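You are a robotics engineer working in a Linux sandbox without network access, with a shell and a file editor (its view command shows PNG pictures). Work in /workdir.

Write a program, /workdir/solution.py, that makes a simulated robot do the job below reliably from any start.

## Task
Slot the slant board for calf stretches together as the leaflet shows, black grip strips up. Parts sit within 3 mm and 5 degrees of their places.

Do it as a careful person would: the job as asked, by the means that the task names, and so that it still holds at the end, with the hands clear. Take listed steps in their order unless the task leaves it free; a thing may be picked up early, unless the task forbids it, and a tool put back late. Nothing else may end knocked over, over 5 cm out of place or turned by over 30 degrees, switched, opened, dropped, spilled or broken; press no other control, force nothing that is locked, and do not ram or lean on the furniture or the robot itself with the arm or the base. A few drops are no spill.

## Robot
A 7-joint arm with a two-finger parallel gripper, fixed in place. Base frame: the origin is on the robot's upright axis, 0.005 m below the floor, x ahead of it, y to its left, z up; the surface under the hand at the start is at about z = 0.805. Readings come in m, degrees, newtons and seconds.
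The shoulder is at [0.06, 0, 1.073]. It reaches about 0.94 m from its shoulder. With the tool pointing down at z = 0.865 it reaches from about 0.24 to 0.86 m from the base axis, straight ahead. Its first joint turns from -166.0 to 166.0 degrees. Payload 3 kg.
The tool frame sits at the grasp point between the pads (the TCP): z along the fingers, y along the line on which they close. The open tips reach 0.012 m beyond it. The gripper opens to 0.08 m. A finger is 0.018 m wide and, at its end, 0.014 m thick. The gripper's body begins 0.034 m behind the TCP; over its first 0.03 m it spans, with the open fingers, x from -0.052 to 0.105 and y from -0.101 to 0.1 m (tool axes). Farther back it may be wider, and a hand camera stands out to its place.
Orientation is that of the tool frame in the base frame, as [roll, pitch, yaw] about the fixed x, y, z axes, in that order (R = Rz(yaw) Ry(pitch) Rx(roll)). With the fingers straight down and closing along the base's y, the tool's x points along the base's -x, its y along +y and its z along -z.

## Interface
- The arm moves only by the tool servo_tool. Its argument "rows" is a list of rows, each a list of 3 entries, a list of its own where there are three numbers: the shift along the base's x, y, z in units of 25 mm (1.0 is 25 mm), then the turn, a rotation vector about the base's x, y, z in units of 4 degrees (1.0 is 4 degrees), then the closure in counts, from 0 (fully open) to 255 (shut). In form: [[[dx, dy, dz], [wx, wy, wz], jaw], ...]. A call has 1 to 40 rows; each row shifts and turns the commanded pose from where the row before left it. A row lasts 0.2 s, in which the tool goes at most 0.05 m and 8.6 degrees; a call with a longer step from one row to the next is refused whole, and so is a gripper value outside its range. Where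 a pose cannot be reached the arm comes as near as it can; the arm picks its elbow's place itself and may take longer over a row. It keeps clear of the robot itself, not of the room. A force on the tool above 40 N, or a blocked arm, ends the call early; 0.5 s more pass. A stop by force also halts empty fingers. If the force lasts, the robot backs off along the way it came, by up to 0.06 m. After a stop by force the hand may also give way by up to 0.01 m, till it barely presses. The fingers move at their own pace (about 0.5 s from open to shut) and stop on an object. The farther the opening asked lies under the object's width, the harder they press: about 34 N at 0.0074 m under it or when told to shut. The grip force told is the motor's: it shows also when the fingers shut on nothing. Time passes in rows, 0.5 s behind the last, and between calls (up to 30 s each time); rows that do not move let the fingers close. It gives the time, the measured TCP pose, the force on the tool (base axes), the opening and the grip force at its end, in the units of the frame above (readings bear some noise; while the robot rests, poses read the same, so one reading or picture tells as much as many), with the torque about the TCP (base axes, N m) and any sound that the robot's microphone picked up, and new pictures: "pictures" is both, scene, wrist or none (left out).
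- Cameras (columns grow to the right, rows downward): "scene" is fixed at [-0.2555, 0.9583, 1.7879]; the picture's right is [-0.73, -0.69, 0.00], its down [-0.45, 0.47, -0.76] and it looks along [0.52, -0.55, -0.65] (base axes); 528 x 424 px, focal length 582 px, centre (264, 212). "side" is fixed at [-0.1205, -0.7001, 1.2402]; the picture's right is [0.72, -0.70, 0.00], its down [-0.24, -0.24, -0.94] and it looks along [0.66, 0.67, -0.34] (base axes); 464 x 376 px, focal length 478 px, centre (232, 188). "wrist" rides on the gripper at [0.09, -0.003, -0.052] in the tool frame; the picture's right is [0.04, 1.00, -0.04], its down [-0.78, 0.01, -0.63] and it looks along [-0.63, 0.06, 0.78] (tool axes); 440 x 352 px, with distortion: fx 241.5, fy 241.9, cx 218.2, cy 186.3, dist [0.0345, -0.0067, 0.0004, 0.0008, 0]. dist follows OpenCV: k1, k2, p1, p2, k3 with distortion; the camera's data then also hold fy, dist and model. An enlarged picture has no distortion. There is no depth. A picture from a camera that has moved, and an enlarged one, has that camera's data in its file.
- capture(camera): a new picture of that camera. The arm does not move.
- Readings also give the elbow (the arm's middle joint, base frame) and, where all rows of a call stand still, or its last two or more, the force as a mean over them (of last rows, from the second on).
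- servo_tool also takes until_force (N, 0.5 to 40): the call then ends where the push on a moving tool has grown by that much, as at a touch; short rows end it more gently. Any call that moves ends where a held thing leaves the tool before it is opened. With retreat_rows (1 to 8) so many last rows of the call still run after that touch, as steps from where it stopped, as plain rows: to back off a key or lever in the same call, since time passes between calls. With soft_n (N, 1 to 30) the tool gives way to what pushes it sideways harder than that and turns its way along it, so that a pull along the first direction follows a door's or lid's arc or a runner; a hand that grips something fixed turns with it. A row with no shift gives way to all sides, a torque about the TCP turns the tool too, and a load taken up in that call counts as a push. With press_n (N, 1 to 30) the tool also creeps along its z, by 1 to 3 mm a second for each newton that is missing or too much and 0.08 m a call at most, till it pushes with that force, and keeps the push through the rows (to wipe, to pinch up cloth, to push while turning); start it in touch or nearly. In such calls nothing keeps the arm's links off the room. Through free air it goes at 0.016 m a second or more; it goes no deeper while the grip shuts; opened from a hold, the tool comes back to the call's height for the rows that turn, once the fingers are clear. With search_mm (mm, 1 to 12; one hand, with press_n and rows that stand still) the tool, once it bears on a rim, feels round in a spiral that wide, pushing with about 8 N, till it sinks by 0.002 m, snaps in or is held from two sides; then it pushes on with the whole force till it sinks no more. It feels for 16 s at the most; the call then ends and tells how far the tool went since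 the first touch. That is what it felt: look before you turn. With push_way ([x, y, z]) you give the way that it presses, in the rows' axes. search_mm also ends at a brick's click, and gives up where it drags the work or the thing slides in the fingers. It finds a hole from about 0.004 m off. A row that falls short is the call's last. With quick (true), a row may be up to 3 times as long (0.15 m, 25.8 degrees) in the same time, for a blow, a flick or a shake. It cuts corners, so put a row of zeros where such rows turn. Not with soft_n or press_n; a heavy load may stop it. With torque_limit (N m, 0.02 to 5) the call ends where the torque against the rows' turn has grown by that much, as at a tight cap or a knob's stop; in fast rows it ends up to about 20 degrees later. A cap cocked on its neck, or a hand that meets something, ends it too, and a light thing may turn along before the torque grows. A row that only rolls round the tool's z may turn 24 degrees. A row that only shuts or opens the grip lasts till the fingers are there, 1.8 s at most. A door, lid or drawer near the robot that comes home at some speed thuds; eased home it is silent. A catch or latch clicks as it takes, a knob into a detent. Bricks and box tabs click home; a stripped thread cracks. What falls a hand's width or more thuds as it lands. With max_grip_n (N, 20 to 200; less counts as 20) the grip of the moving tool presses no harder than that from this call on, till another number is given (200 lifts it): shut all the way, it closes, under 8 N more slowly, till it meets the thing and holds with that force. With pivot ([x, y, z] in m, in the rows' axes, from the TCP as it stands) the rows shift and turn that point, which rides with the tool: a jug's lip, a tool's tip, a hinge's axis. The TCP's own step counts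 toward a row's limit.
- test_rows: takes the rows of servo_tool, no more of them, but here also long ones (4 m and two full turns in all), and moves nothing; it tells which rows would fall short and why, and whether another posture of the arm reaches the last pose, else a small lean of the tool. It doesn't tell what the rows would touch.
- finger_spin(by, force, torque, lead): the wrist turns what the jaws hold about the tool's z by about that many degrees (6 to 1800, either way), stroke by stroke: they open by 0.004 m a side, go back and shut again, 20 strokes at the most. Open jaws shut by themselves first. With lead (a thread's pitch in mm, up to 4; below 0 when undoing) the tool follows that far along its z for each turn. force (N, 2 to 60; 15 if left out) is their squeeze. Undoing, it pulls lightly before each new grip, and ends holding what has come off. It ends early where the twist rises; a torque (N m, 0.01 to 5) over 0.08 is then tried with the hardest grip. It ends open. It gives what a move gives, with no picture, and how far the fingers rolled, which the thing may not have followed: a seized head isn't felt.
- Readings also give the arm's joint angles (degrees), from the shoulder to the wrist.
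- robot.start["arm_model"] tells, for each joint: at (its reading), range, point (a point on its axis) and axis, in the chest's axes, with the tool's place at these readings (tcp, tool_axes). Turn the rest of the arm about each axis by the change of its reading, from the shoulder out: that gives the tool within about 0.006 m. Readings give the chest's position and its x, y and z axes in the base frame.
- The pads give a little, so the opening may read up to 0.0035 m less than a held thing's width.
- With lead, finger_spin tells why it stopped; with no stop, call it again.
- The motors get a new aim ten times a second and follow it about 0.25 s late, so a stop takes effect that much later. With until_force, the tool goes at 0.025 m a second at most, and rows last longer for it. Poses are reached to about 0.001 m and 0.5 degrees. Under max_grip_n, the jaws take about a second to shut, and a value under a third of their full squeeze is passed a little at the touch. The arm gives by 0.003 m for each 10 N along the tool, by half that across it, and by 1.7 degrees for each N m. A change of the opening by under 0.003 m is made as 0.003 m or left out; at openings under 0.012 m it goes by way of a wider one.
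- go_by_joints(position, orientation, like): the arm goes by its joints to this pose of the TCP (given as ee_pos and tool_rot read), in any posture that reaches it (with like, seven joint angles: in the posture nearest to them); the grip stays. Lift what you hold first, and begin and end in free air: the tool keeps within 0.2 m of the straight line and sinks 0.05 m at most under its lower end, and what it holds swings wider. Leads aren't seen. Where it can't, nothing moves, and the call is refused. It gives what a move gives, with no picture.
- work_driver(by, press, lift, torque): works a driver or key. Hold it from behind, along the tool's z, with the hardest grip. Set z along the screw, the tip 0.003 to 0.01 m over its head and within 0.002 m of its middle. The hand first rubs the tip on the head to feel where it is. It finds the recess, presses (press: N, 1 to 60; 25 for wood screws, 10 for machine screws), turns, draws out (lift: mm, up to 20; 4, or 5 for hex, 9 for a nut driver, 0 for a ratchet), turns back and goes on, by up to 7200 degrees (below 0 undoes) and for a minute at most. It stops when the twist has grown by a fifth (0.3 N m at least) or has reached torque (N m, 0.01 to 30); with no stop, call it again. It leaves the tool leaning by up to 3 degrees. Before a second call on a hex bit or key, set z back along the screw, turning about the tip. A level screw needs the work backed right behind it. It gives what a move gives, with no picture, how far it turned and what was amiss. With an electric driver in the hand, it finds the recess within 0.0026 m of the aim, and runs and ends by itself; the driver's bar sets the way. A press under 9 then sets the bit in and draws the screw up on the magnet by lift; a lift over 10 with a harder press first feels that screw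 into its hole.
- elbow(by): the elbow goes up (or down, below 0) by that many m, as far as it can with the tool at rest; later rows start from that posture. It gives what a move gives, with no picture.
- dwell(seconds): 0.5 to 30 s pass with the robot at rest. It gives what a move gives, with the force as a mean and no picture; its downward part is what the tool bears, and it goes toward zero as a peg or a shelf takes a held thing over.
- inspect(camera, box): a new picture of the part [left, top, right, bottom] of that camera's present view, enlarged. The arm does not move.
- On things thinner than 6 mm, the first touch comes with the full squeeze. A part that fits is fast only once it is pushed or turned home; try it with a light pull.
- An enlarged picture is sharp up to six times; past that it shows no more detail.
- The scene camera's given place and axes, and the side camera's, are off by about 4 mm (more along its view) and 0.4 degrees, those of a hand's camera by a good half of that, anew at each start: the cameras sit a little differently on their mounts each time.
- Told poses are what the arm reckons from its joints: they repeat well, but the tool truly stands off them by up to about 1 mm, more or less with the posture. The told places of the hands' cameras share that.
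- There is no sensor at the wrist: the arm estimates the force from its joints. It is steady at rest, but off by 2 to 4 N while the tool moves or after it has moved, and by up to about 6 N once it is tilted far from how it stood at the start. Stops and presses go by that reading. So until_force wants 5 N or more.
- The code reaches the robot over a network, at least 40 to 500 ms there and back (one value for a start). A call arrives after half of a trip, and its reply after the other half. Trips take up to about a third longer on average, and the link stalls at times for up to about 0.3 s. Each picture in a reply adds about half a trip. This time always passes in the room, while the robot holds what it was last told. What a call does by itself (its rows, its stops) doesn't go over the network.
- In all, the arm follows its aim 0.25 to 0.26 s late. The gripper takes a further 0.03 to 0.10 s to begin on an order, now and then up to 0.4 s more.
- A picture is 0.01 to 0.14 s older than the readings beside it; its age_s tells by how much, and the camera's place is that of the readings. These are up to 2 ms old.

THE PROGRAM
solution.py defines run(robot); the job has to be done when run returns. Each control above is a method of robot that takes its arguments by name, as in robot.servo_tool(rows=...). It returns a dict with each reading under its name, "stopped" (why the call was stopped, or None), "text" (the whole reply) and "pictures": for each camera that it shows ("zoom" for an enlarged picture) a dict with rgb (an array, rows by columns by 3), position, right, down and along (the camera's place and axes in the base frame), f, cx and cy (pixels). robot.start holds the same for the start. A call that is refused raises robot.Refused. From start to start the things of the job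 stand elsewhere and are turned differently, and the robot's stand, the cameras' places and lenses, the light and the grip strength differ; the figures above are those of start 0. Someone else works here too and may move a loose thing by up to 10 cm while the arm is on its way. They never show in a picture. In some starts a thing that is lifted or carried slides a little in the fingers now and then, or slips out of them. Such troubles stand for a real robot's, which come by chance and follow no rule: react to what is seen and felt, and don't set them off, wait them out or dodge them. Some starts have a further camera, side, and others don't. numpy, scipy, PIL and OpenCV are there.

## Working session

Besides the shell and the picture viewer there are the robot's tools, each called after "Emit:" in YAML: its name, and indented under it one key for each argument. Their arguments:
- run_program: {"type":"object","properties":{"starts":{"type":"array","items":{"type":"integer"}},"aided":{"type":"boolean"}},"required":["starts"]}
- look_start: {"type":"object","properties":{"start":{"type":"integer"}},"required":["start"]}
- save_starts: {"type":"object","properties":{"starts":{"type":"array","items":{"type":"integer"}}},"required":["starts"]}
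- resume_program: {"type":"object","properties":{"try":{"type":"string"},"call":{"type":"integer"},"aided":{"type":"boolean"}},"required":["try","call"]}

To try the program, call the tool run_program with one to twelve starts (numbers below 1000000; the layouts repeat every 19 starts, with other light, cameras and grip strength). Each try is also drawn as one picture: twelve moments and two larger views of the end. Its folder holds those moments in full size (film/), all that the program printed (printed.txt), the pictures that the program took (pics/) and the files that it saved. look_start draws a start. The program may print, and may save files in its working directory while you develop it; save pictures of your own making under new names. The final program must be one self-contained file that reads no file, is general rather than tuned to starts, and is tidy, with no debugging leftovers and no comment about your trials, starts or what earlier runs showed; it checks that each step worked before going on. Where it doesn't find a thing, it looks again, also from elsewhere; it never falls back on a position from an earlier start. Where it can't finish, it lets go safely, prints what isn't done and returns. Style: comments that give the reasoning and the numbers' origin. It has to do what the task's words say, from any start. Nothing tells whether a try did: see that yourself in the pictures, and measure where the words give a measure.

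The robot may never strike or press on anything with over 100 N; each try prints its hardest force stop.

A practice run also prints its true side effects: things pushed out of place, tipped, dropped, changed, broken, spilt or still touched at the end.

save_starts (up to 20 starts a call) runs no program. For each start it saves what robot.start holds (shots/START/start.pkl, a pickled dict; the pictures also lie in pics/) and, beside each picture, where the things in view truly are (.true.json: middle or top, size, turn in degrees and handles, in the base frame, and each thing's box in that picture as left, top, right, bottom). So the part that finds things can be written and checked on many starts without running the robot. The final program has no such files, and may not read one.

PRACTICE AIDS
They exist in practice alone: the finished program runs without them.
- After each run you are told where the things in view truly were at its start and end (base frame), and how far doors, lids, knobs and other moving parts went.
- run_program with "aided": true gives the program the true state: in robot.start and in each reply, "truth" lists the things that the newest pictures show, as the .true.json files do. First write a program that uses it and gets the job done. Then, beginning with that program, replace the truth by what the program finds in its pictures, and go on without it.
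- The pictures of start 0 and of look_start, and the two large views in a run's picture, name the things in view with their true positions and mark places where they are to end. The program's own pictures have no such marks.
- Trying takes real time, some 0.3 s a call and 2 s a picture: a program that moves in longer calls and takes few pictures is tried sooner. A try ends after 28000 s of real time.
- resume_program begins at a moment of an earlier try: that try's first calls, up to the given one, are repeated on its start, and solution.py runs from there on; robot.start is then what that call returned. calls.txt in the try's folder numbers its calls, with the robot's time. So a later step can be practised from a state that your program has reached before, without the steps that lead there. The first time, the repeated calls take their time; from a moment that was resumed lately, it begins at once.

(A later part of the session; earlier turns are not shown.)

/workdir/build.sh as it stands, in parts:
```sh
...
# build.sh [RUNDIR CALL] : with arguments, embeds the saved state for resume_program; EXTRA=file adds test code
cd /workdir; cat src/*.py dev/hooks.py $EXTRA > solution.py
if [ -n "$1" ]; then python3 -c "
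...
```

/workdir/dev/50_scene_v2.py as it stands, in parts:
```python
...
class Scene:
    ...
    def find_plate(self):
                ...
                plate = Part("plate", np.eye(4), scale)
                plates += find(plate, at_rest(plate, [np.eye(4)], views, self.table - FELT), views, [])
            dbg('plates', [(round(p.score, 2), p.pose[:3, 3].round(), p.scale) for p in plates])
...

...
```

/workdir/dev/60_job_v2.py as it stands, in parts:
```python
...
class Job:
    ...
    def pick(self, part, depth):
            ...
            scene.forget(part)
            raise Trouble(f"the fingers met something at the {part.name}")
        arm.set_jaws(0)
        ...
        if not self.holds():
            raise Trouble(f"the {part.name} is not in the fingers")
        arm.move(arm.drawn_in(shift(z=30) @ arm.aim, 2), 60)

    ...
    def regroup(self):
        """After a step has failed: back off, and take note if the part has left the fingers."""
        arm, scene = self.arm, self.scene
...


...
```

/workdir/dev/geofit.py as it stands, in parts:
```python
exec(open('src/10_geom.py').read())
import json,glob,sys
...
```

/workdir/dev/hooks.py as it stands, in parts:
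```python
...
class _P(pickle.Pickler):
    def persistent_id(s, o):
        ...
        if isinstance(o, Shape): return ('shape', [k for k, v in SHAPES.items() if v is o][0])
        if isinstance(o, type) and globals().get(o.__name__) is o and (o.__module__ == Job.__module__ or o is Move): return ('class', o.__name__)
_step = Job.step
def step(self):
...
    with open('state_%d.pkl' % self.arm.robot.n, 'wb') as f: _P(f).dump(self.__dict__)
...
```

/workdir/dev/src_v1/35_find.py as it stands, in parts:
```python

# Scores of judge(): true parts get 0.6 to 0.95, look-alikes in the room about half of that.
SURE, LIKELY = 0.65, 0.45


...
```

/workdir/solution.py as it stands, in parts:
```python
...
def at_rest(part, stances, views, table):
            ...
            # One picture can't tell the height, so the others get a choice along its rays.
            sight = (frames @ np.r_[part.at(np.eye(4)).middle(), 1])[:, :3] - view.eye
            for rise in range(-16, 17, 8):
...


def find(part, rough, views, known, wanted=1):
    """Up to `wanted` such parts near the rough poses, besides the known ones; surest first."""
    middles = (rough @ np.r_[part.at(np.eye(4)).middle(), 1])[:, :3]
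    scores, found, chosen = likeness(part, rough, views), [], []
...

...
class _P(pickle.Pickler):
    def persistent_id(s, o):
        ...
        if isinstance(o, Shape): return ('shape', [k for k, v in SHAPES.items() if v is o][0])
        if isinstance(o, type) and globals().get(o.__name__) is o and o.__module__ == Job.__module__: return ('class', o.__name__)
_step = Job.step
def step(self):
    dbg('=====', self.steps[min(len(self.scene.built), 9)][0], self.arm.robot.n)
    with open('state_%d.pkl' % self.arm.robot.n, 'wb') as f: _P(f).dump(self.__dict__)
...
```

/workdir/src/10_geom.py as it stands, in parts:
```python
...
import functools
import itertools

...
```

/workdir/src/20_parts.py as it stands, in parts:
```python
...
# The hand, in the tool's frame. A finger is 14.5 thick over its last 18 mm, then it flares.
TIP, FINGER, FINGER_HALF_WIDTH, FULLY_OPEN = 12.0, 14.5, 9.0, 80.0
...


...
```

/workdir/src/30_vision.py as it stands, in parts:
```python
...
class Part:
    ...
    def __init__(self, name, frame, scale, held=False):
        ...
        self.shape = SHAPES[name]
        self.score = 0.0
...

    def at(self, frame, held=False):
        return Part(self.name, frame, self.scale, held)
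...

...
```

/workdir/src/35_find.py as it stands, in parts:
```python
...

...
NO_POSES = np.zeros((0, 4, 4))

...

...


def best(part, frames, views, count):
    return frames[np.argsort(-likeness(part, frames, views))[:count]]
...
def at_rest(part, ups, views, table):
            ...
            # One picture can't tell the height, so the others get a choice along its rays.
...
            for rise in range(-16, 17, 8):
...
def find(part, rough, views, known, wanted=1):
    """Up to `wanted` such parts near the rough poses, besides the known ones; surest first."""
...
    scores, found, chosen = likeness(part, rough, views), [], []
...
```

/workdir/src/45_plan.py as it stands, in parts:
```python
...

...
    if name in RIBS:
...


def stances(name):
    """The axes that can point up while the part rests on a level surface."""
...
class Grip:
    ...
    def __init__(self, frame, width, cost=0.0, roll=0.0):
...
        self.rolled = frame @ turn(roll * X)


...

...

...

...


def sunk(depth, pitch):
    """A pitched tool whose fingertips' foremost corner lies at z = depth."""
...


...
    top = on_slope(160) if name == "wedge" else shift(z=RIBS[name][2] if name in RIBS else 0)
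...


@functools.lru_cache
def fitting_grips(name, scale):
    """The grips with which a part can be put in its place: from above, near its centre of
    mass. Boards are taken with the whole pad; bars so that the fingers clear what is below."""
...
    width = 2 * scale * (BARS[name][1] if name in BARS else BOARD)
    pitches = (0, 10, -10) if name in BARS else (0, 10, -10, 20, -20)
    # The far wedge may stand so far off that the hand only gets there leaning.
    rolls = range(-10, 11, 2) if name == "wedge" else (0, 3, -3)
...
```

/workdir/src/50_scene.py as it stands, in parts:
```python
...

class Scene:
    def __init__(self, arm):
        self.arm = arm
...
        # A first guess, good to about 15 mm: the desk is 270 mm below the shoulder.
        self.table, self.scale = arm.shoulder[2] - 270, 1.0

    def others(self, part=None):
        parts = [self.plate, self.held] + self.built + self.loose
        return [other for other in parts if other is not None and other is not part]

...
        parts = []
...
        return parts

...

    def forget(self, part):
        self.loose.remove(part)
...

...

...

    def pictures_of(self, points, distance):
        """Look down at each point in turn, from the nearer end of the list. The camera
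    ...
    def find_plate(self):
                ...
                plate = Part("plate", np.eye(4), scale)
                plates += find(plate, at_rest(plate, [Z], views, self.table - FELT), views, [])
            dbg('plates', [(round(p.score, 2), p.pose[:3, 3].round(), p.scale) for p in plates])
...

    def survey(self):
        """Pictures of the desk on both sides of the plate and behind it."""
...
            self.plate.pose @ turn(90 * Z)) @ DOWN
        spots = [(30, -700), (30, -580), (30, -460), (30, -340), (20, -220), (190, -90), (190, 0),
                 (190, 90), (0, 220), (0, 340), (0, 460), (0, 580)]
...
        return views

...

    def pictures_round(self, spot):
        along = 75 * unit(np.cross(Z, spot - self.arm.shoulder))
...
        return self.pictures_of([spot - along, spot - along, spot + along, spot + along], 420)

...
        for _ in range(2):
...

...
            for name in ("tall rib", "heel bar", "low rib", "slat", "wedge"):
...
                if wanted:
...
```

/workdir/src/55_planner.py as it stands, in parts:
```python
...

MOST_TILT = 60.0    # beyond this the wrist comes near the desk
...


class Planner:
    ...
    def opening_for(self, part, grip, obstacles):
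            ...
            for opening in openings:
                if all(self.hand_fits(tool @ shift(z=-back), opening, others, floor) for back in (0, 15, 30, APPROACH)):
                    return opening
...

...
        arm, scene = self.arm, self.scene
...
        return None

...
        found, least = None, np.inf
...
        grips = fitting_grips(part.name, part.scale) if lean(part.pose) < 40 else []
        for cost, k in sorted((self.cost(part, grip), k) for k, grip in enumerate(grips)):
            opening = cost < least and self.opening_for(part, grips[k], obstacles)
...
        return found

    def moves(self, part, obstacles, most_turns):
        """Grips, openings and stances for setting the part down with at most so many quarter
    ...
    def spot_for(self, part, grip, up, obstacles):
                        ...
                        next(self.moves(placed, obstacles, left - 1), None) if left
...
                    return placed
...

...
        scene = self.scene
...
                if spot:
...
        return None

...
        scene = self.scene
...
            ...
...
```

```bash
cd /workdir && cp src/50_scene.py dev/50_scene_v2.py && cp src/60_job.py dev/60_job_v2.py && cd dev && python3 - <<'EOF'
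from ed import *
rep('src/30_vision.py','''        self.score = 0.0

    def at(''','''        self.score = 0.0
        self.place = None           # its pose on the plate, once that is settled
        self.on_bare_desk = False

    def at(''')
rep('src/45_plan.py','''@functools.lru_cache
def fitting_grips(name, scale):
    """The grips with which a part can be put in its place: from above, near its centre of
    mass. Boards are taken with the whole pad; bars so that the fingers clear what is below."""
    top = on_slope(160) if name == "wedge" else shift(z=RIBS[name][2] if name in RIBS else 0)
    top = pose(top[:3, :3], top[:3, 3] * scale) @ turn(180 * X)
    depth = {"slat": 11, "heel bar": 18}.get(name, 25)
''','''def top_of(name, scale):
    """A frame on a part's top, over its centre of mass, with z leading into the part."""
    top = on_slope(160) if name == "wedge" else shift(z=RIBS[name][2] if name in RIBS else 0)
    return pose(top[:3, :3], top[:3, 3] * scale) @ turn(180 * X)


@functools.lru_cache
def fitting_grips(name, scale):
    """The grips with which a part can be put in its place: from above, near its centre of
    mass. Boards are taken with the whole pad; bars so that the fingers clear what is below."""
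    top, depth = top_of(name, scale), {"slat": 9, "heel bar": 18}.get(name, 25)
''')
rep('src/45_plan.py','''    corners = carry(turn(pitch * Y), box([-FINGER_HALF_WIDTH, FINGER_HALF_WIDTH], [0], [TIP]))
    return shift(z=depth - corners[:, 2].max()) @ turn(pitch * Y)
''','''    return shift(z=depth - carry(turn(pitch * Y), FINGERTIP)[:, 2].max()) @ turn(pitch * Y)
''')
rep('src/20_parts.py','''TIP, FINGER, FINGER_HALF_WIDTH, FULLY_OPEN = 12.0, 14.5, 9.0, 80.0
''','''TIP, FINGER, FINGER_HALF_WIDTH, FULLY_OPEN = 12.0, 14.5, 9.0, 80.0
FINGERTIP = box([-FINGER_HALF_WIDTH, FINGER_HALF_WIDTH], [0], [TIP])
''')
rep('src/45_plan.py','''def stances(name):''','''def mates(name, scale):
    """The two points at which a part meets those that carry it."""
    if name in RIBS:
        return scale * box([-RIBS[name][1], RIBS[name][1]], [0], [-TAB])
    if name in BARS:
        return scale * box([-GAUGE, GAUGE], [0], [-BARS[name][2]])
    return scale * np.array([(x, 0, z) for x, z in WEDGE_NOTCHES])


def stances(name):''')
rep('src/45_plan.py','''        self.frame, self.width, self.cost = frame, width, cost
''','''        self.frame, self.width, self.cost, self.roll = frame, width, cost, roll
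''')
rep('src/45_plan.py','''def sunk(depth, pitch):''','''class Entry:
    """How a part that is held with the grip comes down on its seat."""

    def __init__(self, part, seat, grip, below):
        self.seat, self.grip, self.up = seat, grip, seat[:3, 2]
        self.mates = mates(part.name, part.scale)
        self.middle = carry(seat, self.mates).mean(0)
        # The heights at which something has to find its slot or hole. A wedge meets the tall
        # rib with its notch, then that rib's notch and the low rib, then the low rib's notch.
        self.gates = part.scale * np.array([85, 43, 23] if part.name == "wedge" else [PEG_LENGTH])
        self.tilt = self.stop = 0.0
        if part.name == "slat":
            self.tilt, self.stop = entry_tilt(below, part.scale, -carry(grip.frame, FINGERTIP)[:, 2].min())

    def tool(self, height):
        return (shift(*(self.middle + height * self.up)) @ turn(self.tilt * unit(np.cross(self.up, Z)))
                @ shift(*-self.middle) @ self.seat @ self.grip.frame)

    def height(self, tool):
        return (carry(tool @ inv(self.grip.frame), self.mates).mean(0) - self.middle) @ self.up


def sunk(depth, pitch):''')

sub('src/50_scene.py','class Scene:','    def pictures_of(','''class Scene:
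    def __init__(self, arm):
        self.arm = arm
        self.plate = self.held = self.desk = None
        self.steps, self.built, self.loose, self.cameras = [], [], [], []
        self.leads = []     # where parts were that are not there any more
        self.mirages = []   # where a closer look has shown that there is no part
        # Each search is made from a little elsewhere than the one before.
        self.offsets = itertools.cycle(np.array([(0, 0, 0), (55, 60, 0), (-40, -50, 0)]))
        # A first guess, good to about 15 mm: the desk is 270 mm below the shoulder.
        self.table, self.scale = arm.shoulder[2] - 270, 1.0

    def others(self, part=None):
        parts = [self.plate, self.held] + self.built + self.loose
        return [other for other in parts if other is not None and other is not part]

    def to_come(self):
        """The parts that are not built in yet, as they will sit."""
        parts = []
        for name, place in self.steps[len(self.built):]:
            parts.append(Part(name, self.plate.pose @ place, self.scale))
            parts[-1].place = place
        return parts

    def missing(self):
        return (collections.Counter(name for name, _ in self.steps)
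                - collections.Counter(part.name for part in self.others()))

    def forget(self, part):
        self.loose.remove(part)
        self.leads.append(part.middle())

    def skyline(self):
        """A height above all parts. The finished board is at most 175 mm high."""
        return 20 + max([self.table + 175] + [part.corners()[:, 2].max() for part in self.others(self.held)])

    def crossing(self, goal):
        """The height at which the hand, and what it holds, get to a pose above all parts."""
        arm, hang = self.arm, 0
        for polar in np.linspace(arm.polar(arm.aim), arm.polar(goal), 5):
            tool = arm.from_polar(polar)
            points = np.r_[carry(tool, arm.hand_points(FULLY_OPEN)),
                           self.held.corners(tool) if self.held else np.zeros((0, 3))]
            hang = max(hang, tool[2, 3] - points[:, 2].min())
        return self.skyline() + hang

    def go(self, goal):
        self.arm.travel(goal, self.crossing(goal))

    def hover(self, goal):
        self.go(self.arm.drawn_in(shift(z=max(self.crossing(goal) - goal[2, 3], 0)) @ goal))

''')
rep('src/50_scene.py','at_rest(plate, [np.eye(4)], views, self.table - FELT), views, [])','at_rest(plate, [Z], views, self.table - FELT), views, [])')
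sub('src/50_scene.py','    def survey(self):',None,'''    def survey(self):
        """Pictures of the desk on both sides of the plate and behind it."""
        desk = shift(*self.plate.pose[:2, 3], self.table + 30) @ self.facing(
            self.plate.pose @ turn(90 * Z)) @ DOWN
        spots = [(30, -700), (30, -580), (30, -460), (30, -340), (20, -220), (190, -90), (190, 0),
                 (190, 90), (0, 220), (0, 340), (0, 460), (0, 580)]
        views = self.pictures_of(carry(desk, [(x, y, 0) for x, y in spots] + next(self.offsets)), 470)
        self.desk = Desk(views, self.plate, self.table)
        return views

    def bare_desk(self):
        if not self.desk:
            self.survey()
        return self.desk

    def pictures_round(self, spot):
        along = 75 * unit(np.cross(Z, spot - self.arm.shoulder))
        spot = np.r_[spot[:2], self.table + 30] + next(self.offsets) / 2
        return self.pictures_of([spot - along, spot - along, spot + along, spot + along], 420)

    def search(self):
        """Look for the missing parts where they were last, then all over the desk."""
        while self.leads:
            spot = self.leads.pop()
            self.take_stock(self.pictures_round(spot))
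            if all(norm(part.middle() - spot) > 20 for part in self.loose):
                self.mirages.append(spot)
        for _ in range(2):
            if self.missing():
                self.take_stock(self.survey())

    def take_stock(self, views):
        """Drop the loose parts that the views show to be gone, and add those that they show."""
        self.loose = [part for part in self.loose if self.refresh(part, views)]
        # Most parts are upright; only if those don't suffice is the slow search made.
        for upright in (True, False):
            for name in ("tall rib", "heel bar", "low rib", "slat", "wedge"):
                part, wanted = Part(name, np.eye(4), self.scale), self.missing()[name]
                if wanted:
                    rough = at_rest(part, [Z] if upright else stances(name), views, self.table)
                    rough = rough if upright else np.r_[rough, leaning(part, views, self.table)]
                    for spot in self.mirages:
                        rough = rough[norm(middles_of(part, rough) - spot, axis=1) > 20]
                    for found in find(part, rough, views, self.others(), wanted):
                        dbg('found', name, upright, found.score, found.middle(), bearing(found.pose[:3, 0]), lean(found.pose), [v.id for v in views])
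                        if name == "heel bar" and lean(found.pose) > 135:
                            # It is the same either way up.
                            found.pose = found.pose @ shift(z=-BARS[name][2] * self.scale) @ turn(180 * X)
                        if found.score > CLEAR or not upright:
                            self.loose.append(found)

    def refresh(self, part, views):
        """Correct a loose part's pose if it is in plain view. False if it is plainly gone."""
        others, top = self.others(part), part.outline()
        top = top[top[:, 2] > top[:, 2].mean()]
        views = [view for view in views if view.shows(top, others).mean() > 0.7]
        if len(views) < 2:
            return True
        seen = part.at(part.pose)
        fit([seen], views, 2, others)
        score = judge(seen, views, others)
        dbg('refresh', part.name, score, untwist(inv(part.pose) @ seen.pose))
        if score > SEEN:
            part.pose = seen.pose
        return score > GONE

    def close_views(self, point, hand, frame_points):
        """Two views of a point from 110 mm apart, with the hand turned about as given."""
        arm, views = self.arm, []
        goal = arm.viewpoint(point, max(self.skyline() + 70 - point[2], 240),
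                             bearing(point - arm.shoulder) + np.clip(hand, -100, 185), 15)
        for side in (-1, 1):
            self.go(arm.leant_in(goal @ shift(y=55 * side), point))
            views.append(arm.look(frame_points))
        return views

    def track(self, part, views, slack, reaches):
        """Make a loose part's pose exact; if it isn't there any more, it counts as missing."""
        before = part.pose
        fit([part], views, slack, self.others(part), reaches)
        part.score = judge(part, views, self.others(part))
        dbg('track', part.name, part.score, untwist(inv(before) @ part.pose), [v.id for v in views])
        if part.score < SEEN:
            self.forget(part)
            raise Trouble(f"the {part.name} is not where it was seen")

    # ---- the held part and the build -----------------------------------------------

    def measure_hold(self, roll=0.0, cameras=()):
        """Measure how the part sits in the fingers; it may have slid or turned between them.

        The hand's camera sees one half of it; fixed cameras add the other."""
        arm, held = self.arm, self.held
        others = self.others(held)
        views = [arm.look(held.corners(arm.pose), camera) for camera in (None, *cameras)]
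        across = abs(held.pose[1, :3]) > 0.7

        def fitted(frame, slide, swing, reaches):
            seen = held.at(frame, held=True)
            slack = np.r_[np.where(across, 0.2, slide), np.where(across, swing, 0.1 + abs(roll) / 5)]
            fit([seen], views, slack, others, reaches)
            seen.score = judge(seen, views, others)
            return seen

        seen = fitted(held.pose, 1, 0.6, (2, 1.5, 1, 0.6))
        dbg('hold', seen.score, [round(judge(seen, [v], others), 2) for v in views], untwist(inv(held.pose) @ seen.pose), [v.id for v in views])
        slides = box((0, -7, 7), (0, -5, 5, -10, 10, -17, 17, -25, 25), (0, -4, 4, 8, 13, 19))
        for along, pitch, drop in sorted(slides, key=norm) + list(box([0], range(30, 330, 8), [0, 8])):
            if seen.score > SURE:
                break
            slid = fitted(shift(along, 0, drop) @ turn(pitch * Y) @ held.pose, 5, 5, (5, 3, 1.5, 0.7))
            if slid.score > max(seen.score + 0.05, SEEN):
                seen = slid
                dbg('SLID', seen.score, untwist(seen.pose @ inv(held.pose)))
        held.pose = seen.pose

    def carriers(self, name):
        below = RIBS if name == "wedge" else ["wedge"] if name in BARS else []
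        return [part for part in self.built if part.name in below]

    def seat(self, name, place):
        """Where a part has to go, by the parts that carry it: they have play in their slots."""
        goal, carriers = self.plate.pose @ place, self.carriers(name)
        if not carriers:
            return goal
        ideal, actual = carry(goal, mates(name, self.scale)), []
        for point in ideal:
            carrier = max(carriers, key=lambda part: depth_in(point, part.solids()))
            actual.append(carry(carrier.pose @ inv(self.plate.pose @ carrier.place), point))
        swing = wrap(bearing(actual[1] - actual[0]) - bearing(ideal[1] - ideal[0]))
        return shift(*np.mean(actual, 0)) @ turn(swing * Z) @ shift(*-ideal.mean(0)) @ goal

    def measure_build(self, views, parts):
        """Update the pose of the build as a whole, then those of the given parts in it."""
        whole = joined([self.plate] + self.built)
        others = [other for other in self.others(self.plate) if other not in self.built]
        fit([whole], views, [5, 5, 1, 0.02, 0.02, 2], others, (7, 4, 2.5, 1.5, 1, 0.6))
        dbg('build', judge(whole, views, others), untwist(inv(self.plate.pose) @ whole.pose), [v.id for v in views])
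        if judge(whole, views, others) < GONE:
            self.find_build()
            raise Trouble("the base plate has moved")
        self.move_build(whole.pose)
        for part in parts:
            seen = part.at(part.pose)
            fit([seen], views, [1, 1, 0.7, 0.5, 0.3, 1], self.others(part), reaches=(2, 1.2, 0.8, 0.6))
            part.score = judge(seen, views, self.others(part))
            if part.score > SEEN:
                part.pose = seen.pose
            dbg('  ', part.name, part.score, untwist(inv(self.plate.pose @ part.place) @ seen.pose))

    def is_home(self, part):
        """Whether measure_build saw the part on its seat. The limits leave 1 mm and 2 degrees
        of the task's tolerance for the play of the parts below."""
        error = untwist(inv(self.seat(part.name, part.place)) @ part.pose)
        return part.score > SEEN and abs(error[:3]).max() < 2 and norm(error[3:]) < 3

    def move_build(self, plate_pose):
        step = plate_pose @ inv(self.plate.pose)
        for part in [self.plate] + self.built:
            part.pose = step @ part.pose

    def find_build(self):
        plate = self.plate
        views = self.pictures_round(plate.middle())
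        for found in find(plate, at_rest(plate, [Z], views, self.table - FELT), views, self.loose):
            swing = bearing(found.pose[:3, 0]) - bearing(plate.pose[:3, 0])
            dbg('found build', found.score, untwist(inv(plate.pose) @ found.pose))
            self.move_build(pose((turn(swing * Z) @ plate.pose)[:3, :3], np.r_[found.pose[:2, 3], plate.pose[2, 3]]))
''')
rep('src/10_geom.py','import functools\n','import collections\nimport functools\n')
rep('src/35_find.py','''# Scores of judge(): true parts get 0.6 to 0.95, look-alikes in the room about half of that.
SURE, SEEN, LIKELY = 0.7, 0.5, 0.48
''','''# Scores of judge(): a true pose gets 0.6 to 0.95, an empty place about 0.2.
SURE, SEEN, GONE = 0.7, 0.5, 0.38
# Scores of find(), which count colours too: look-alikes in the room stay below CLEAR.
CLEAR, LIKELY = 0.57, 0.48
''')
rep('src/35_find.py','''def best(part, frames''','''def middles_of(part, frames):
    return (frames @ np.r_[part.at(np.eye(4)).middle(), 1])[:, :3]


def best(part, frames''')
rep('src/35_find.py','sight = (frames @ np.r_[part.at(np.eye(4)).middle(), 1])[:, :3] - view.eye','sight = middles_of(part, frames) - view.eye')
rep('src/35_find.py','middles = (rough @ np.r_[part.at(np.eye(4)).middle(), 1])[:, :3]','middles = middles_of(part, rough)')

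# planner
rep('src/55_planner.py','MOST_TILT = 60.0    # beyond this the wrist comes near the desk\n','''MOST_TILT = 60.0    # beyond this the wrist comes near the desk
APPROACH = 45.0     # the hand comes in and leaves this far along the fingers
# A part to pick up, and how. Without a spot, it goes straight to its place in the board.
Move = collections.namedtuple("Move", "part grip opening spot")
''')
rep('src/55_planner.py','for back in (0, 15, 35)):','for back in (0, 15, 30, APPROACH)):')
sub('src/55_planner.py','    def fitting_grip(','    def moves(','''    def entry(self, grip):
        """How the part that is due gets to its seat with this grip, or None."""
        arm, scene = self.arm, self.scene
        due, build = scene.to_come()[0], [scene.plate] + scene.built
        entries = [Entry(due, seat, grip, build[-1].name)
                   for seat in twins(due.name, scene.seat(due.name, due.place))]
        for entry in sorted(entries, key=lambda entry: abs(arm.polar(entry.tool(0))[3] - 20)):
            # 3 mm short of the end, where a fingertip is meant to be all but touching.
            tool = entry.tool(entry.stop + 3)
            if arm.reaches(tool) and self.hand_fits(tool, grip.width, build, scene.table + 32):
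                return entry
        return None

    def fitting_move(self, part, obstacles):
        """The best way to take the part so that it can go straight to its place, or None."""
        found, least = None, np.inf
        due = part.name == self.scene.to_come()[0].name
        grips = fitting_grips(part.name, part.scale) if lean(part.pose) < 40 else []
        for cost, k in sorted((self.cost(part, grip), k) for k, grip in enumerate(grips)):
            opening = cost < least and self.opening_for(part, grips[k], obstacles)
            if opening and (not due or self.entry(grips[k])):
                cost += 5 / (opening - grips[k].width)
                if cost < least:
                    found, least = Move(part, grips[k], opening, None), cost
        return found

''')
rep('src/55_planner.py','else self.fitting_grip(placed, obstacles)):','else self.fitting_move(placed, obstacles)):')
open('/workdir/src/55_planner.py','a').write('''
    def detour(self, part):
        """A move that sets the part down nearer to upright, or at least with room round it."""
        scene = self.scene
        left = turns_left(part.name, part.pose[2, :3])
        for most_turns in (left - part.on_bare_desk, left + 1):
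            for grip, opening, up in itertools.islice(self.moves(part, scene.others(), most_turns), 8):
                spot = self.spot_for(part, grip, up, scene.others() + scene.to_come())
                if spot:
                    return Move(part, grip, opening, spot)
        return None

    def choices(self):
        """Moves (or None) in the order in which they should be made."""
        scene = self.scene
        due = scene.to_come()[0]
        free = [part for part in scene.loose if not any(lies_over(other, part) for other in scene.loose)]
        free.sort(key=lambda part: norm(part.middle() - scene.plate.middle()))
        wanted = [part for part in free if part.name == due.name]
        # First what lies on the build, then what the next part would shut off from the hand.
        fixed = [scene.plate, due] + scene.built
        for part in itertools.chain((part for part in free if lies_over(part, scene.plate)),
                                    (part for part in free if not self.fitting_move(part, fixed))):
            if part in wanted:
                yield self.fitting_move(part, scene.others())
            yield self.detour(part)
        yield from (self.fitting_move(part, scene.others()) for part in wanted)
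        yield from map(self.detour, wanted)
        # Last, clear away the neighbours of a wanted part.
        for part in scene.loose:
            near = [other for other in free if 0 < norm(other.middle() - part.middle()) < 180]
            near.sort(key=lambda other: norm(other.middle() - part.middle()))
            yield from map(self.detour, near if part.name == due.name else ())
''')
open('/workdir/src/30_vision.py','a').write('''

def lies_over(part, other):
    """Whether some of the part is straight above the other, by more than a graze."""
    enter, _ = passage(part.outline(200), -Z, other.solids())
    return part is not other and ((enter > -3) & (enter < 300)).sum() > 10
''')
EOF
cat > /workdir/src/60_job.py <<'EOF'


# --------------------------------------------------------------------------------------
# The job. Each step is chosen from what is known at that moment, so that after a mishap
# the same loop takes up the work again.
# --------------------------------------------------------------------------------------

class Job:
    def __init__(self, robot):
        self.arm = Arm(robot)
        self.scene = Scene(self.arm)
        self.planner = Planner(self.arm, self.scene)
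        self.move = None    # how the held part was picked up, and what for
        self.tries = 0      # attempts to put the held part down
        self.presses = collections.Counter()    # per step: presses on a part that was not home

    def prepare(self):
        scene = self.scene
        scene.find_plate()
        scene.calibrate()
        near = -np.sign(scene.plate.pose[:3, 1] @ (scene.plate.pose[:3, 3] - self.arm.shoulder))
        scene.steps = leaflet(scene.scale, near)

    def step(self):
        scene = self.scene
        due = scene.to_come()[0]
        if scene.held:
            self.tries += 1
            if self.tries > 3:
                self.put_aside()
            elif self.move.spot:
                self.set_down(self.move.spot)
            else:
                self.insert(due)
            return
        if scene.leads or all(part.name != due.name for part in scene.loose):
            scene.search()
        for part in scene.loose:
            for place in twins(due.name, due.place) if part.name == due.name else ():
                # A part that is jammed on its way in is no farther off than this.
                near = np.less(apart(part.pose, scene.plate.pose @ place), (20, 35)).all()
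                if near and self.presses[len(scene.built)] < 4:
                    self.finish(part, place)
                    return
        self.pick(self.choose(due))

    # ---- picking up and setting down -----------------------------------------------

    def choose(self, due):
        """The next move, made sure of by a close look at the part and its neighbours."""
        arm, scene, seen = self.arm, self.scene, []
        while True:
            move = next(filter(None, self.planner.choices()), None)
            if not move:
                scene.take_stock(scene.survey())
                raise Trouble(f"no {due.name} is to be had")
            if move.part in seen:
                return move
            part, tool = move.part, move.part.pose @ move.grip.frame
            around = part.corners()[:, None] + box([-30, 30], [-30, 30], [0])
            views = scene.close_views((tool[:3, 3] + part.middle()) / 2, arm.polar(tool)[3], around.reshape(-1, 3))
            scene.track(part, views, 5, (4, 2.5, 1.5, 1, 0.6))
            for other in scene.loose:
                scene.refresh(other, views if other is not part else [])
            seen.append(part)

    def pick(self, move):
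        arm, scene, (part, grip, opening, _) = self.arm, self.scene, move
        dbg('grip', part.name, untwist(inv(top_of(part.name, part.scale)) @ grip.frame), 'roll', grip.roll, 'w', grip.width, opening, arm.spare_reach(part.pose @ grip.rolled), arm.polar(part.pose @ grip.rolled), move.spot and (move.spot.middle().round(), move.spot.pose[2, :3].round()))
        arm.jaw = arm.counts(opening)
        scene.go(arm.drawn_in(part.pose @ grip.rolled @ shift(z=-APPROACH), 2))
        # The more the hand is tilted, the less its told pose agrees with that of the last look.
        doubt = max(tilt_of(arm.pose) / 12, 1)
        scene.track(part, [arm.look(part.corners())], doubt * np.array([1, 1, 0.3, 0.2, 0.2, 1]),
                    (2 * doubt, 2.5, 1.5, 1, 0.6))
        tool = part.pose @ grip.rolled
        self.planner.failed.append(tool)
        if arm.move(tool, 25, until_force=9) and apart(arm.pose, tool)[0] > 4:
            scene.forget(part)
            raise Trouble(f"the fingers met something at the {part.name}")
        arm.set_jaws(0)
        # Closing lines the part up with the pads; only its errors along them remain.
        error = untwist(inv(arm.pose) @ tool) * [1, 0, 1, 0, 1, 0]
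        scene.loose.remove(part)
        scene.held = part.at(twist(error) @ inv(grip.frame), held=True)
        self.move, self.tries = move, 0
        if not self.holds():
            raise Trouble(f"the {part.name} is not in the fingers")
        up = part.pose[:3, 2] if lean(part.pose) < 40 else Z
        arm.move(arm.drawn_in(shift(*30 * up) @ arm.aim, 2), 60)
        self.planner.failed.pop()
        self.presses[len(scene.built)] = 0

    def holds(self):
        """The pads give, so the opening reads up to 3.5 mm less than the part's width."""
        width = self.move.grip.width
        return abs(self.arm.opening - width + 1.5) < 3 + 0.1 * width

    def present_grip(self):
        return Grip(inv(self.scene.held.pose), self.move.grip.width)

    def let_go(self, part):
        """Open the jaws, leaving the held part as given, and back away."""
        arm, scene = self.arm, self.scene
        arm.set_jaws(self.move.grip.width + 10)
        scene.held = None
        scene.loose.append(part)
        arm.move(arm.aim @ shift(z=-APPROACH), 50)

    def set_down(self, spot):
        arm, scene = self.arm, self.scene
        scene.hover(spot.pose @ inv(scene.held.pose))
        scene.measure_hold()
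        tool = spot.pose @ inv(scene.held.pose)
        if not self.planner.opening_for(spot, self.present_grip(), scene.others()):
            self.tries = 3
            raise Trouble(f"the {spot.name} has turned in the fingers")
        scene.go(shift(z=45) @ tool)
        self.lower(tool)
        if apart(arm.pose, tool)[0] > 8:
            self.tries = 3
            raise Trouble(f"the desk is not where the {spot.name} was to be set down")
        self.let_go(spot)

    def lower(self, tool):
        """Down until the held part touches, slowly over the last stretch."""
        if not self.arm.move(shift(z=8) @ tool, 25, until_force=8):
            self.arm.move(shift(z=-12) @ tool, 8, until_force=6)
        dbg('lowered', untwist(self.arm.pose @ inv(tool))[3:], (self.arm.pose - tool)[:3, 3])

    def put_aside(self):
        """Get rid of a part that can't go where it was meant to, to take it anew."""
        arm, scene, grip = self.arm, self.scene, self.present_grip()
        part = scene.held.at(arm.pose @ scene.held.pose)
        for up in stances(part.name) if self.tries == 4 else ():
            spot = self.planner.spot_for(part, grip, up, scene.others() + scene.to_come())
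            if spot:
                self.set_down(spot)
                return
        self.put_back()

    def put_back(self):
        """Lower the held part where it was picked up, however it sits in the fingers."""
        arm, scene = self.arm, self.scene
        tool = self.move.part.pose @ self.move.grip.rolled
        scene.hover(tool)
        self.lower(tool)
        self.let_go(scene.held.at(arm.pose @ scene.held.pose))

    # ---- putting together ----------------------------------------------------------

    def entry(self):
        entry = self.planner.entry(self.present_grip())
        if not entry:
            self.tries = 3
            raise Trouble(f"the {self.scene.held.name} can't be put in the way it is held")
        return entry

    def insert(self, due):
        arm, scene = self.arm, self.scene
        scene.hover(self.entry().tool(0))
        scene.measure_hold()
        entry, views = self.entry(), []
        # The held part hides the seat from straight above, so look from 40 mm to either side.
        for side in (-1, 1):
            arm.move(shift(*40 * side * entry.seat[:3, 1]) @ shift(z=max(entry.gates[0] + 20, 75))
                     @ entry.seat @ entry.grip.frame, 100)
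            views.append(arm.look(scene.plate.corners()))
        scene.measure_build(views, scene.carriers(due.name))
        entry = self.entry()
        arm.move(entry.tool(entry.gates[0] + 40))
        arm.move(entry.tool(entry.gates[0] + 22), 60)
        scene.measure_hold(self.move.grip.roll, scene.cameras)
        entry = self.entry()
        if not self.slot_in(entry):
            arm.move(entry.tool(entry.gates[0] + 10), 30)
            raise Trouble(f"the {due.name} does not go in")
        part = scene.held.at(entry.seat)
        self.let_go(part)
        if part.name == "slat":
            self.press(part)

    def slot_in(self, entry):
        """Lower the part through its gates. The fits leave about 0.5 mm a side, which is less
        than the arm's error, so the part circles a little while it bears lightly on each."""
        arm, up, stop = self.arm, entry.up, entry.stop
        clear = entry.gates[0] + 1.5 + HOLE_RADIUS * np.sin(np.radians(entry.tilt))

        def show(what):
            dbg(what, ((carry(arm.pose @ inv(entry.grip.frame), entry.mates) - carry(entry.seat, entry.mates)) @ entry.seat[:3, :3]).ravel(), 'aim', entry.height(arm.aim), 'stop', stop, entry.tilt)

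        arm.move(entry.tool(clear + 12), 25, until_force=12)
        arm.move(entry.tool(clear), 20, until_force=7)
        if entry.height(arm.pose) > clear + 5:
            show('blocked')
            return False
        arm.settle(entry.tool(clear), carry(inv(entry.grip.frame), entry.mates), up)
        show('settled')
        for gate in entry.gates:
            if entry.height(arm.aim) > gate + 5:
                arm.nudge((gate + 1 - entry.height(arm.aim)) * up, 15, until_force=7)
            arm.stir(-up, min(entry.height(arm.aim) - max(gate - 2, stop - 0.3), 5), 1.8)
            show('stirred')
        for radius in (2.2, 3, 3, 4):
            # A slat is let go half-way; the other parts go on until they bear on their seats.
            borne = arm.nudge((stop - (0.3 if stop else 5) - entry.height(arm.aim)) * up, 8, until_force=7)
            show('lowered')
            if entry.height(arm.pose) < stop + 2:
                return borne or stop
            arm.stir(-up, 2.5, radius)
        return False

    def press(self, part):
        """Push a part home with the shut fingertips.

        A slat that was let go leaning jams on its pegs under a straight push. So the fingers
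        first follow the arc of its raised edge, which swings it level."""
        arm, scale, up = self.arm, part.scale, part.pose[:3, 2]
        top = part.pose @ top_of(part.name, scale) @ shift(z=-TIP)
        top = min((top, top @ turn(180 * Z)), key=lambda tool: abs(arm.polar(tool)[3] - 20))
        uphill = unit(Z - up[2] * up)
        arm.jaw = arm.counts(0)
        if apart(arm.aim, top)[0] < 80 and apart(arm.aim, top)[1] < 60:
            arm.move(shift(*28 * up) @ top, 60)
        else:
            self.scene.go(shift(*45 * up) @ top)
        if part.name == "slat":
            for along, above in ((2, 16), (-6.5, 9.5), (-8.5, -2)):
                arm.move(shift(*(along * uphill + above * up) * scale) @ top, 10, until_force=7)
                dbg('arc', untwist(inv(top) @ arm.pose))
            arm.nudge(6 * up)
            arm.move(shift(*14 * up) @ top, 60)
        arm.move(shift(*-3 * up) @ top, 15, until_force=10)
        dbg('pressed', untwist(inv(top) @ arm.pose))
        arm.nudge(APPROACH * up, 80)

    def finish(self, part, place):
        """Count a part on its seat as built in, once it is seen to be home."""
        arm, scene = self.arm, self.scene
        part.place = place
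        while True:
            part.pose = scene.seat(part.name, place)
            arm.jaw = arm.counts(FULLY_OPEN)
            top = (part.pose @ top_of(part.name, part.scale))[:3, 3]
            views = scene.close_views(top, arm.polar(arm.pose)[3], scene.plate.corners())
            scene.measure_build(views, scene.carriers(part.name) + [part])
            if scene.is_home(part):
                break
            self.presses[len(scene.built)] += 1
            if self.presses[len(scene.built)] > 2:
                scene.forget(part)
                raise Trouble(f"the {part.name} is not home")
            self.press(part.at(scene.seat(part.name, place)))
        scene.loose.remove(part)
        scene.built.append(part)
        scene.desk = None

    def regroup(self):
        """After a step has failed: back off, and take note if the part has left the fingers."""
        arm, scene = self.arm, self.scene
        arm.send([arm.aim] * 3)
        if scene.held and not self.holds():
            scene.leads.append(scene.held.at(arm.pose @ scene.held.pose).middle())
            scene.held = None
            arm.set_jaws(arm.opening + 10)
        arm.move(arm.drawn_in(arm.aim @ shift(z=-25 if scene.held else -APPROACH), 2), 40)
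        if not scene.held:
            arm.jaw = arm.counts(FULLY_OPEN)


def run(robot):
    job = Job(robot)
    for _ in range(8):
        try:
            if not job.scene.steps:
                job.prepare()
            while job.scene.to_come():
                job.step()
            return
        except Trouble as trouble:
            print(trouble); dbg('TROUBLE', trouble)
            job.regroup()
EOF
cd /workdir/dev && python3 - <<'EOF'
from ed import *
rep('dev/hooks.py',"dbg('=====', self.steps[min(len(self.scene.built), 9)][0], self.arm.robot.n)","dbg('=====', self.scene.to_come()[0].name, len(self.scene.built), 'held' if self.scene.held else '', self.arm.robot.n, 'cpu %.0f' % time.process_time())")
rep('dev/hooks.py',"if isinstance(o, type) and globals().get(o.__name__) is o and o.__module__ == Job.__module__","if isinstance(o, type) and globals().get(o.__name__) is o and (o.__module__ == Job.__module__ or o is Move)")
EOF
cat > /workdir/dev/t14.py <<'EOF'
# offline planner test on the true layouts
from replay import *
for f in ('40_arm','45_plan','50_scene','55_planner','60_job'): exec(open(f'/workdir/src/{f}.py').read())
class R: pass
def setup(st):
    r=R(); r.start=pickle.load(open(f'/workdir/shots/{st}/start.pkl','rb')); job=Job(r); sc=job.scene; s=true_scale(st)
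    TP=true_poses(truth(st),s); sc.plate=[Part(n,F,s) for n,F,_ in TP if n=='plate'][0]; sc.loose=[Part(n,F,s) for n,F,_ in TP if n!='plate']
    sc.scale=s; sc.table=sc.plate.pose[2,3]-20*s
    sc.steps=leaflet(s,-np.sign(sc.plate.pose[:3,1]@(sc.plate.pose[:3,3]-job.arm.shoulder)))
    return job
if __name__=='__main__':
  for st in map(int,sys.argv[1:]):
    job=setup(st); sc=job.scene; P=job.planner; t0=time.time(); o=''
    def detour(part):
        m=next(P.moves(part,sc.others(),0),None)
        return m and Move(part,m[0],m[1],'x')
    P.detour=detour; aside=[]; o+=str(dict(sc.missing()) or '')
    while sc.to_come():
        due=sc.to_come()[0]; m=next(filter(None,P.choices()),None)
        if m and m.spot: o+=' DETOUR(%s)'%m.part.name; sc.loose.remove(m.part); aside.append(m.part.name); continue
        if m:
            g=untwist(inv(top_of(m.part.name,sc.scale))@m.grip.frame); o+=' %s%.1f/%d%s'%(m.part.name[0],m.grip.cost,m.opening-m.grip.width,'r%d'%m.grip.roll if m.grip.roll else ''); sc.loose.remove(m.part)
        elif due.name in aside: aside.remove(due.name)
        else: o+=' NONE(%s)'%due.name
        sc.built.append(due)
    print(st,o,'%.0fs'%(time.time()-t0),flush=True)
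EOF
cd /workdir/dev && python3 t14.py $(seq 0 18)
```

```text
0  t0.0/16 l0.0/16 w0.0/16 w0.0/16 h0.0/16 s0.0/16 s0.0/10 s0.0/16 s0.0/16 s0.0/16 1s
1  t0.0/16 l0.0/16 w0.0/16 w0.0/16 DETOUR(slat) h0.0/16 s0.0/16 s0.0/16 s0.0/16 s0.0/16 2s
2  t0.0/16 l0.0/16 w0.0/16 w0.0/16 DETOUR(slat) h0.0/16 s0.0/16 s0.0/16 s0.0/16 s0.0/16 2s
3  t0.0/16 l1.0/16 w0.0/16 w0.0/16 h0.0/15 s2.5/16r3 s0.0/16 s0.0/16 s0.0/16 s1.0/16 1s
4  t0.0/16 l0.0/16 w0.0/16 w0.0/16 DETOUR(slat) h0.0/16 s0.0/16 s0.0/16 s0.0/16 s0.0/16 2s
5  t0.0/16 l0.0/16 w0.0/16 w0.0/16 DETOUR(slat) h0.0/16 s0.0/6 s0.0/16 s0.0/16 s0.0/16 2s
6  t0.0/16 l0.0/16 w0.0/16 w0.0/16 DETOUR(slat) h0.0/16 s0.0/16 s0.0/16 s1.0/16 s0.0/16 2s
7  t0.0/16 l1.5/16r-3 w0.0/16 w0.0/16 h0.0/16 DETOUR(slat) s0.0/16 s0.0/16 s0.0/16 s0.0/16 2s
8  t0.0/16 l0.0/16 w0.0/16 w0.0/16 DETOUR(slat) h0.0/16 s0.0/16 s0.0/16 s0.0/16 s0.0/16 2s
9  t0.0/16 l0.0/16 w0.0/16 w0.0/16 h0.0/16 s2.0/3 s0.0/16 s0.0/16 s0.0/16 s0.0/16 1s
10  t0.0/15 l0.0/15 w0.0/15 w0.0/15 h0.0/16 s0.0/16 s0.0/16 s0.0/16 s0.0/16 s0.0/16 1s
11  t0.0/16 l0.0/16 w0.0/16 w0.0/16 h0.0/16 s0.0/16 s0.0/6 s0.0/16 s0.0/16 s0.0/16 1s
12  t0.0/16 l0.0/16 w0.0/16 w0.0/16 DETOUR(slat) h0.0/16 s0.0/16 s0.0/16 s0.0/16 s0.0/16 2s
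13  t0.0/16 l0.0/16 w0.0/16 w1.0/16r-2 DETOUR(slat) h0.0/16 s0.0/16 s0.0/16 s0.0/16 s0.0/16 2s
14  t0.0/16 l0.0/16 w0.0/16 w5.0/16r-10 DETOUR(slat) h0.0/15 s0.0/16 s2.0/16 s0.0/16 s0.0/16 3s
15  t0.0/15 l1.5/15r-3 w0.0/15 w0.0/15 h0.0/16 s0.0/16 s0.0/3 s0.0/16 s0.0/16 s0.0/16 1s
16  t0.0/16 l0.0/16 w0.0/16 w0.0/16 DETOUR(slat) h0.0/16 s0.0/16 s0.0/16 s0.0/16 s0.0/16 2s
17  t0.0/15 l0.0/15 w0.0/15 w0.0/15 DETOUR(slat) h0.0/16 s0.0/16 s0.0/16 s0.0/16 s0.0/16 2s
18  t0.0/16 l0.0/16 w0.0/16 w0.0/16 h0.0/15 s0.0/16 s0.0/16 s0.0/16 s0.0/16 s1.0/16 1s
```

```bash
cd /workdir && cat runs/013_start9/printed.txt | head; tail -3 runs/013_start9/calls.txt; ls runs/013_start9/film | head -30; ls runs/013_start9/pics | tail -4; ./build.sh && echo ok
```

```text
398 644.3 s inspect
399 646.3 s servo_tool
400 646.5 s inspect
00_0s.png
01_27s.png
02_57s.png
03_87s.png
04_133s.png
05_173s.png
06_205s.png
07_262s.png
08_339s.png
09_426s.png
10_527s.png
11_647s.png
440_zoom.json
440_zoom.png
442_zoom.json
442_zoom.png
ok
```

Emit:
run_program:
  starts: [16,14,4]

```text
start 16: the program ran to its end; ended at 738 s after 474 calls; force stops 0; side effects: none; picture: runs/015_start16/film.png
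truly, at the start (base frame, m): base plate middle [0.469, 0.068, 0.805], turned -90.0 degrees; low cross rib middle [0.461, -0.192, 0.833], turned 97.0 degrees; tall cross rib middle [0.468, -0.256, 0.853], turned 97.0 degrees; wedge side middle [0.639, 0.058, 0.869], turned 97.0 degrees; wedge side middle [0.708, 0.066, 0.869], turned 97.0 degrees; heel bar middle [0.481, -0.294, 0.819], turned 97.0 degrees; tread slat middle [0.346, 0.54, 0.809], turned 18.0 degrees; tread slat middle [0.413, 0.413, 0.811], turned 99.0 degrees; tread slat middle [0.433, 0.35, 0.811], turned 89.0 degrees; tread slat middle [0.422, 0.284, 0.811], turned 89.0 degrees; tread slat middle [0.475, -0.434, 0.809], turned -25.0 degrees; rib board middle [0.473, -0.29, 0.806], turned -83.0 degrees; wedge board middle [0.674, 0.062, 0.807], turned -83.0 degrees; add key middle [0.662, -0.26, 0.853], slid to -0.0 (shut 0.0, open 0.002)
truly, at the end (base frame, m): base plate middle [0.469, 0.068, 0.805], turned -90.0 degrees; low cross rib middle [0.468, 0.118, 0.831], turned 91.0 degrees; tall cross rib middle [0.47, -0.016, 0.851], turned 91.0 degrees; wedge side middle [0.415, 0.068, 0.881], turned -90.0 degrees; wedge side middle [0.523, 0.069, 0.881], turned -90.0 degrees; heel bar middle [0.468, 0.188, 0.869], turned 91.0 degrees; tread slat middle [0.469, 0.009, 0.925], turned -89.0 degrees; tread slat middle [0.469, 0.055, 0.908], turned 91.0 degrees; tread slat middle [0.468, 0.148, 0.874], turned 91.0 degrees; tread slat middle [0.469, 0.102, 0.891], turned -89.0 degrees; tread slat middle [0.47, -0.037, 0.942], turned 91.0 degrees; wedge board middle [0.674, 0.062, 0.807], turned -83.0 degrees; add key middle [0.662, -0.26, 0.853], slid to -0.0 (shut 0.0, open 0.002); rib board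 middle [0.473, -0.29, 0.806], turned -83.0 degrees; slant board leaflet middle [0.857, 0.093, 0.927], turned -87.0 degrees; start key middle [0.664, -0.3, 0.853], slid to -0.0 (shut 0.0, open 0.002)
truly, parts that move: add key slides from 0 (shut) to 2 (open) mm: -0 at the start, -0 to -0 on the way, -0 at the end; mat spray trigger turns from 0 (shut) to 20 (open) degrees: -0 at the start, -0 to -0 on the way, -0 at the end; middle bench drawer slides from 0 (shut) to 360 (open) mm: 0 at the start, 0 to 0 on the way, 0 at the end; start key slides from 0 (shut) to 2 (open) mm: -0 at the start, -0 to -0 on the way, -0 at the end; clear key slides from 0 (shut) to 2 (open) mm: -0 at the start, -0 to -0 on the way, -0 at the end; left bench drawer slides from 0 (shut) to 360 (open) mm: 33.5 at the start, 33.5 to 33.5 on the way, 33.5 at the end
the part has slipped out of the fingers

start 14: the program ran to its end; ended at 684 s after 449 calls; force stops 0; side effects: none; picture: runs/015_start14/film.png
truly, at the start (base frame, m): base plate middle [0.451, 0.465, 0.813], turned -48.0 degrees; low cross rib middle [0.627, 0.26, 0.843], turned 136.0 degrees; tall cross rib middle [0.676, 0.213, 0.863], turned 136.0 degrees; wedge side middle [0.587, 0.553, 0.88], turned 130.0 degrees; wedge side middle [0.643, 0.6, 0.88], turned 130.0 degrees; heel bar middle [0.705, 0.186, 0.829], turned 140.0 degrees; tread slat middle [0.084, 0.761, 0.817], turned -100.0 degrees; tread slat middle [0.186, 0.717, 0.819], turned 144.0 degrees; tread slat middle [0.226, 0.64, 0.819], turned 139.0 degrees; tread slat middle [0.34, 0.656, 0.819], turned 138.0 degrees; tread slat middle [0.799, 0.062, 0.818], turned -157.0 degrees; rib board middle [0.702, 0.188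, 0.814], turned -44.0 degrees
truly, at the end (base frame, m): base plate middle [0.451, 0.465, 0.813], turned -48.0 degrees; low cross rib middle [0.417, 0.504, 0.841], turned 132.0 degrees; tall cross rib middle [0.511, 0.4, 0.861], turned 132.0 degrees; wedge side middle [0.409, 0.427, 0.893], turned -48.0 degrees; wedge side middle [0.494, 0.504, 0.893], turned -47.0 degrees; heel bar middle [0.367, 0.559, 0.881], turned 132.0 degrees; tread slat middle [0.461, 0.455, 0.922], turned 132.0 degrees; tread slat middle [0.428, 0.491, 0.904], turned 132.0 degrees; tread slat middle [0.395, 0.527, 0.886], turned 132.0 degrees; tread slat middle [0.527, 0.383, 0.957], turned -48.0 degrees; tread slat middle [0.494, 0.419, 0.939], turned 132.0 degrees; wedge board middle [0.622, 0.584, 0.815], turned -54.0 degrees; slant board leaflet middle [0.77, 0.703, 0.935], turned -45.0 degrees; rib board middle [0.702, 0.188, 0.814], turned -44.0 degrees
truly, parts that move: middle bench drawer slides from 0 (shut) to 360 (open) mm: 0 at the start, 0 to 0 on the way, 0 at the end; add key slides from 0 (shut) to 2 (open) mm: -0 at the start, -0 to -0 on the way, -0 at the end; start key slides from 0 (shut) to 2 (open) mm: -0 at the start, -0 to -0 on the way, -0 at the end; clear key slides from 0 (shut) to 2 (open) mm: -0 at the start, -0 to -0 on the way, -0 at the end; mat spray trigger turns from 0 (shut) to 20 (open) degrees: -0 at the start, -0 to -0 on the way, -0 at the end; right bench drawer slides from 0 (shut) to 360 (open) mm: 0 at the start, 0 to 0 on the way, 0 at the end; left bench drawer slides from 0 (shut) to 360 (open) mm: 0 at the start, 0 to 0 on the way, 0 at the end

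start 4: the program ran to its end; ended at 780 s after 474 calls; force stops 0; side effects: none; picture: runs/015_start4/film.png
truly, at the start (base frame, m): base plate middle [0.598, 0.149, 0.819], turned -88.0 degrees; low cross rib middle [0.611, -0.068, 0.848], turned 92.0 degrees; tall cross rib middle [0.613, -0.133, 0.868], turned 92.0 degrees; wedge side middle [0.743, 0.143, 0.884], turned 94.0 degrees; wedge side middle [0.814, 0.148, 0.884], turned 94.0 degrees; heel bar middle [0.577, -0.23, 0.834], turned -44.0 degrees; tread slat middle [0.492, 0.62, 0.823], turned -4.0 degrees; tread slat middle [0.519, 0.497, 0.825], turned 95.0 degrees; tread slat middle [0.537, 0.431, 0.825], turned 94.0 degrees; tread slat middle [0.568, 0.369, 0.825], turned 84.0 degrees; tread slat middle [0.58, -0.342, 0.821], turned -108.0 degrees
truly, at the end (base frame, m): base plate middle [0.597, 0.147, 0.819], turned -88.0 degrees; low cross rib middle [0.596, 0.197, 0.846], turned 92.0 degrees; tall cross rib middle [0.6, 0.061, 0.866], turned 92.0 degrees; wedge side middle [0.542, 0.145, 0.896], turned -88.0 degrees; wedge side middle [0.653, 0.149, 0.896], turned -88.0 degrees; heel bar middle [0.592, 0.269, 0.885], turned -88.0 degrees; tread slat middle [0.598, 0.134, 0.924], turned -88.0 degrees; tread slat middle [0.596, 0.181, 0.907], turned 92.0 degrees; tread slat middle [0.594, 0.228, 0.89], turned 92.0 degrees; tread slat middle [0.602, 0.039, 0.959], turned -88.0 degrees; tread slat middle [0.6, 0.086, 0.941], turned -88.0 degrees; wedge board middle [0.778, 0.145, 0.821], turned -86.0 degrees; rib board middle [0.615, -0.169, 0.82], turned -88.0 degrees; add key middle [0.787, -0.177, 0.868], slid to -0.0 (shut 0.0, open 0.002); slant board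 leaflet middle [0.973, 0.206, 0.942], turned -85.0 degrees; start key middle [0.792, -0.217, 0.868], slid to -0.0 (shut 0.0, open 0.002)
truly, parts that move: add key slides from 0 (shut) to 2 (open) mm: -0 at the start, -0 to -0 on the way, -0 at the end; start key slides from 0 (shut) to 2 (open) mm: -0 at the start, -0 to -0 on the way, -0 at the end; clear key slides from 0 (shut) to 2 (open) mm: -0 at the start, -0 to -0 on the way, -0 at the end; middle bench drawer slides from 0 (shut) to 360 (open) mm: 0 at the start, 0 to 0 on the way, 0 at the end; mat spray trigger turns from 0 (shut) to 20 (open) degrees: -0 at the start, -0 to -0 on the way, -0 at the end; right bench drawer slides from 0 (shut) to 360 (open) mm: 37.6 at the start, 37.6 to 37.6 on the way, 37.6 at the end; left bench drawer slides from 0 (shut) to 360 (open) mm: 0 at the start, 0 to 0 on the way, 0 at the end
the slat is not where it was seen
```

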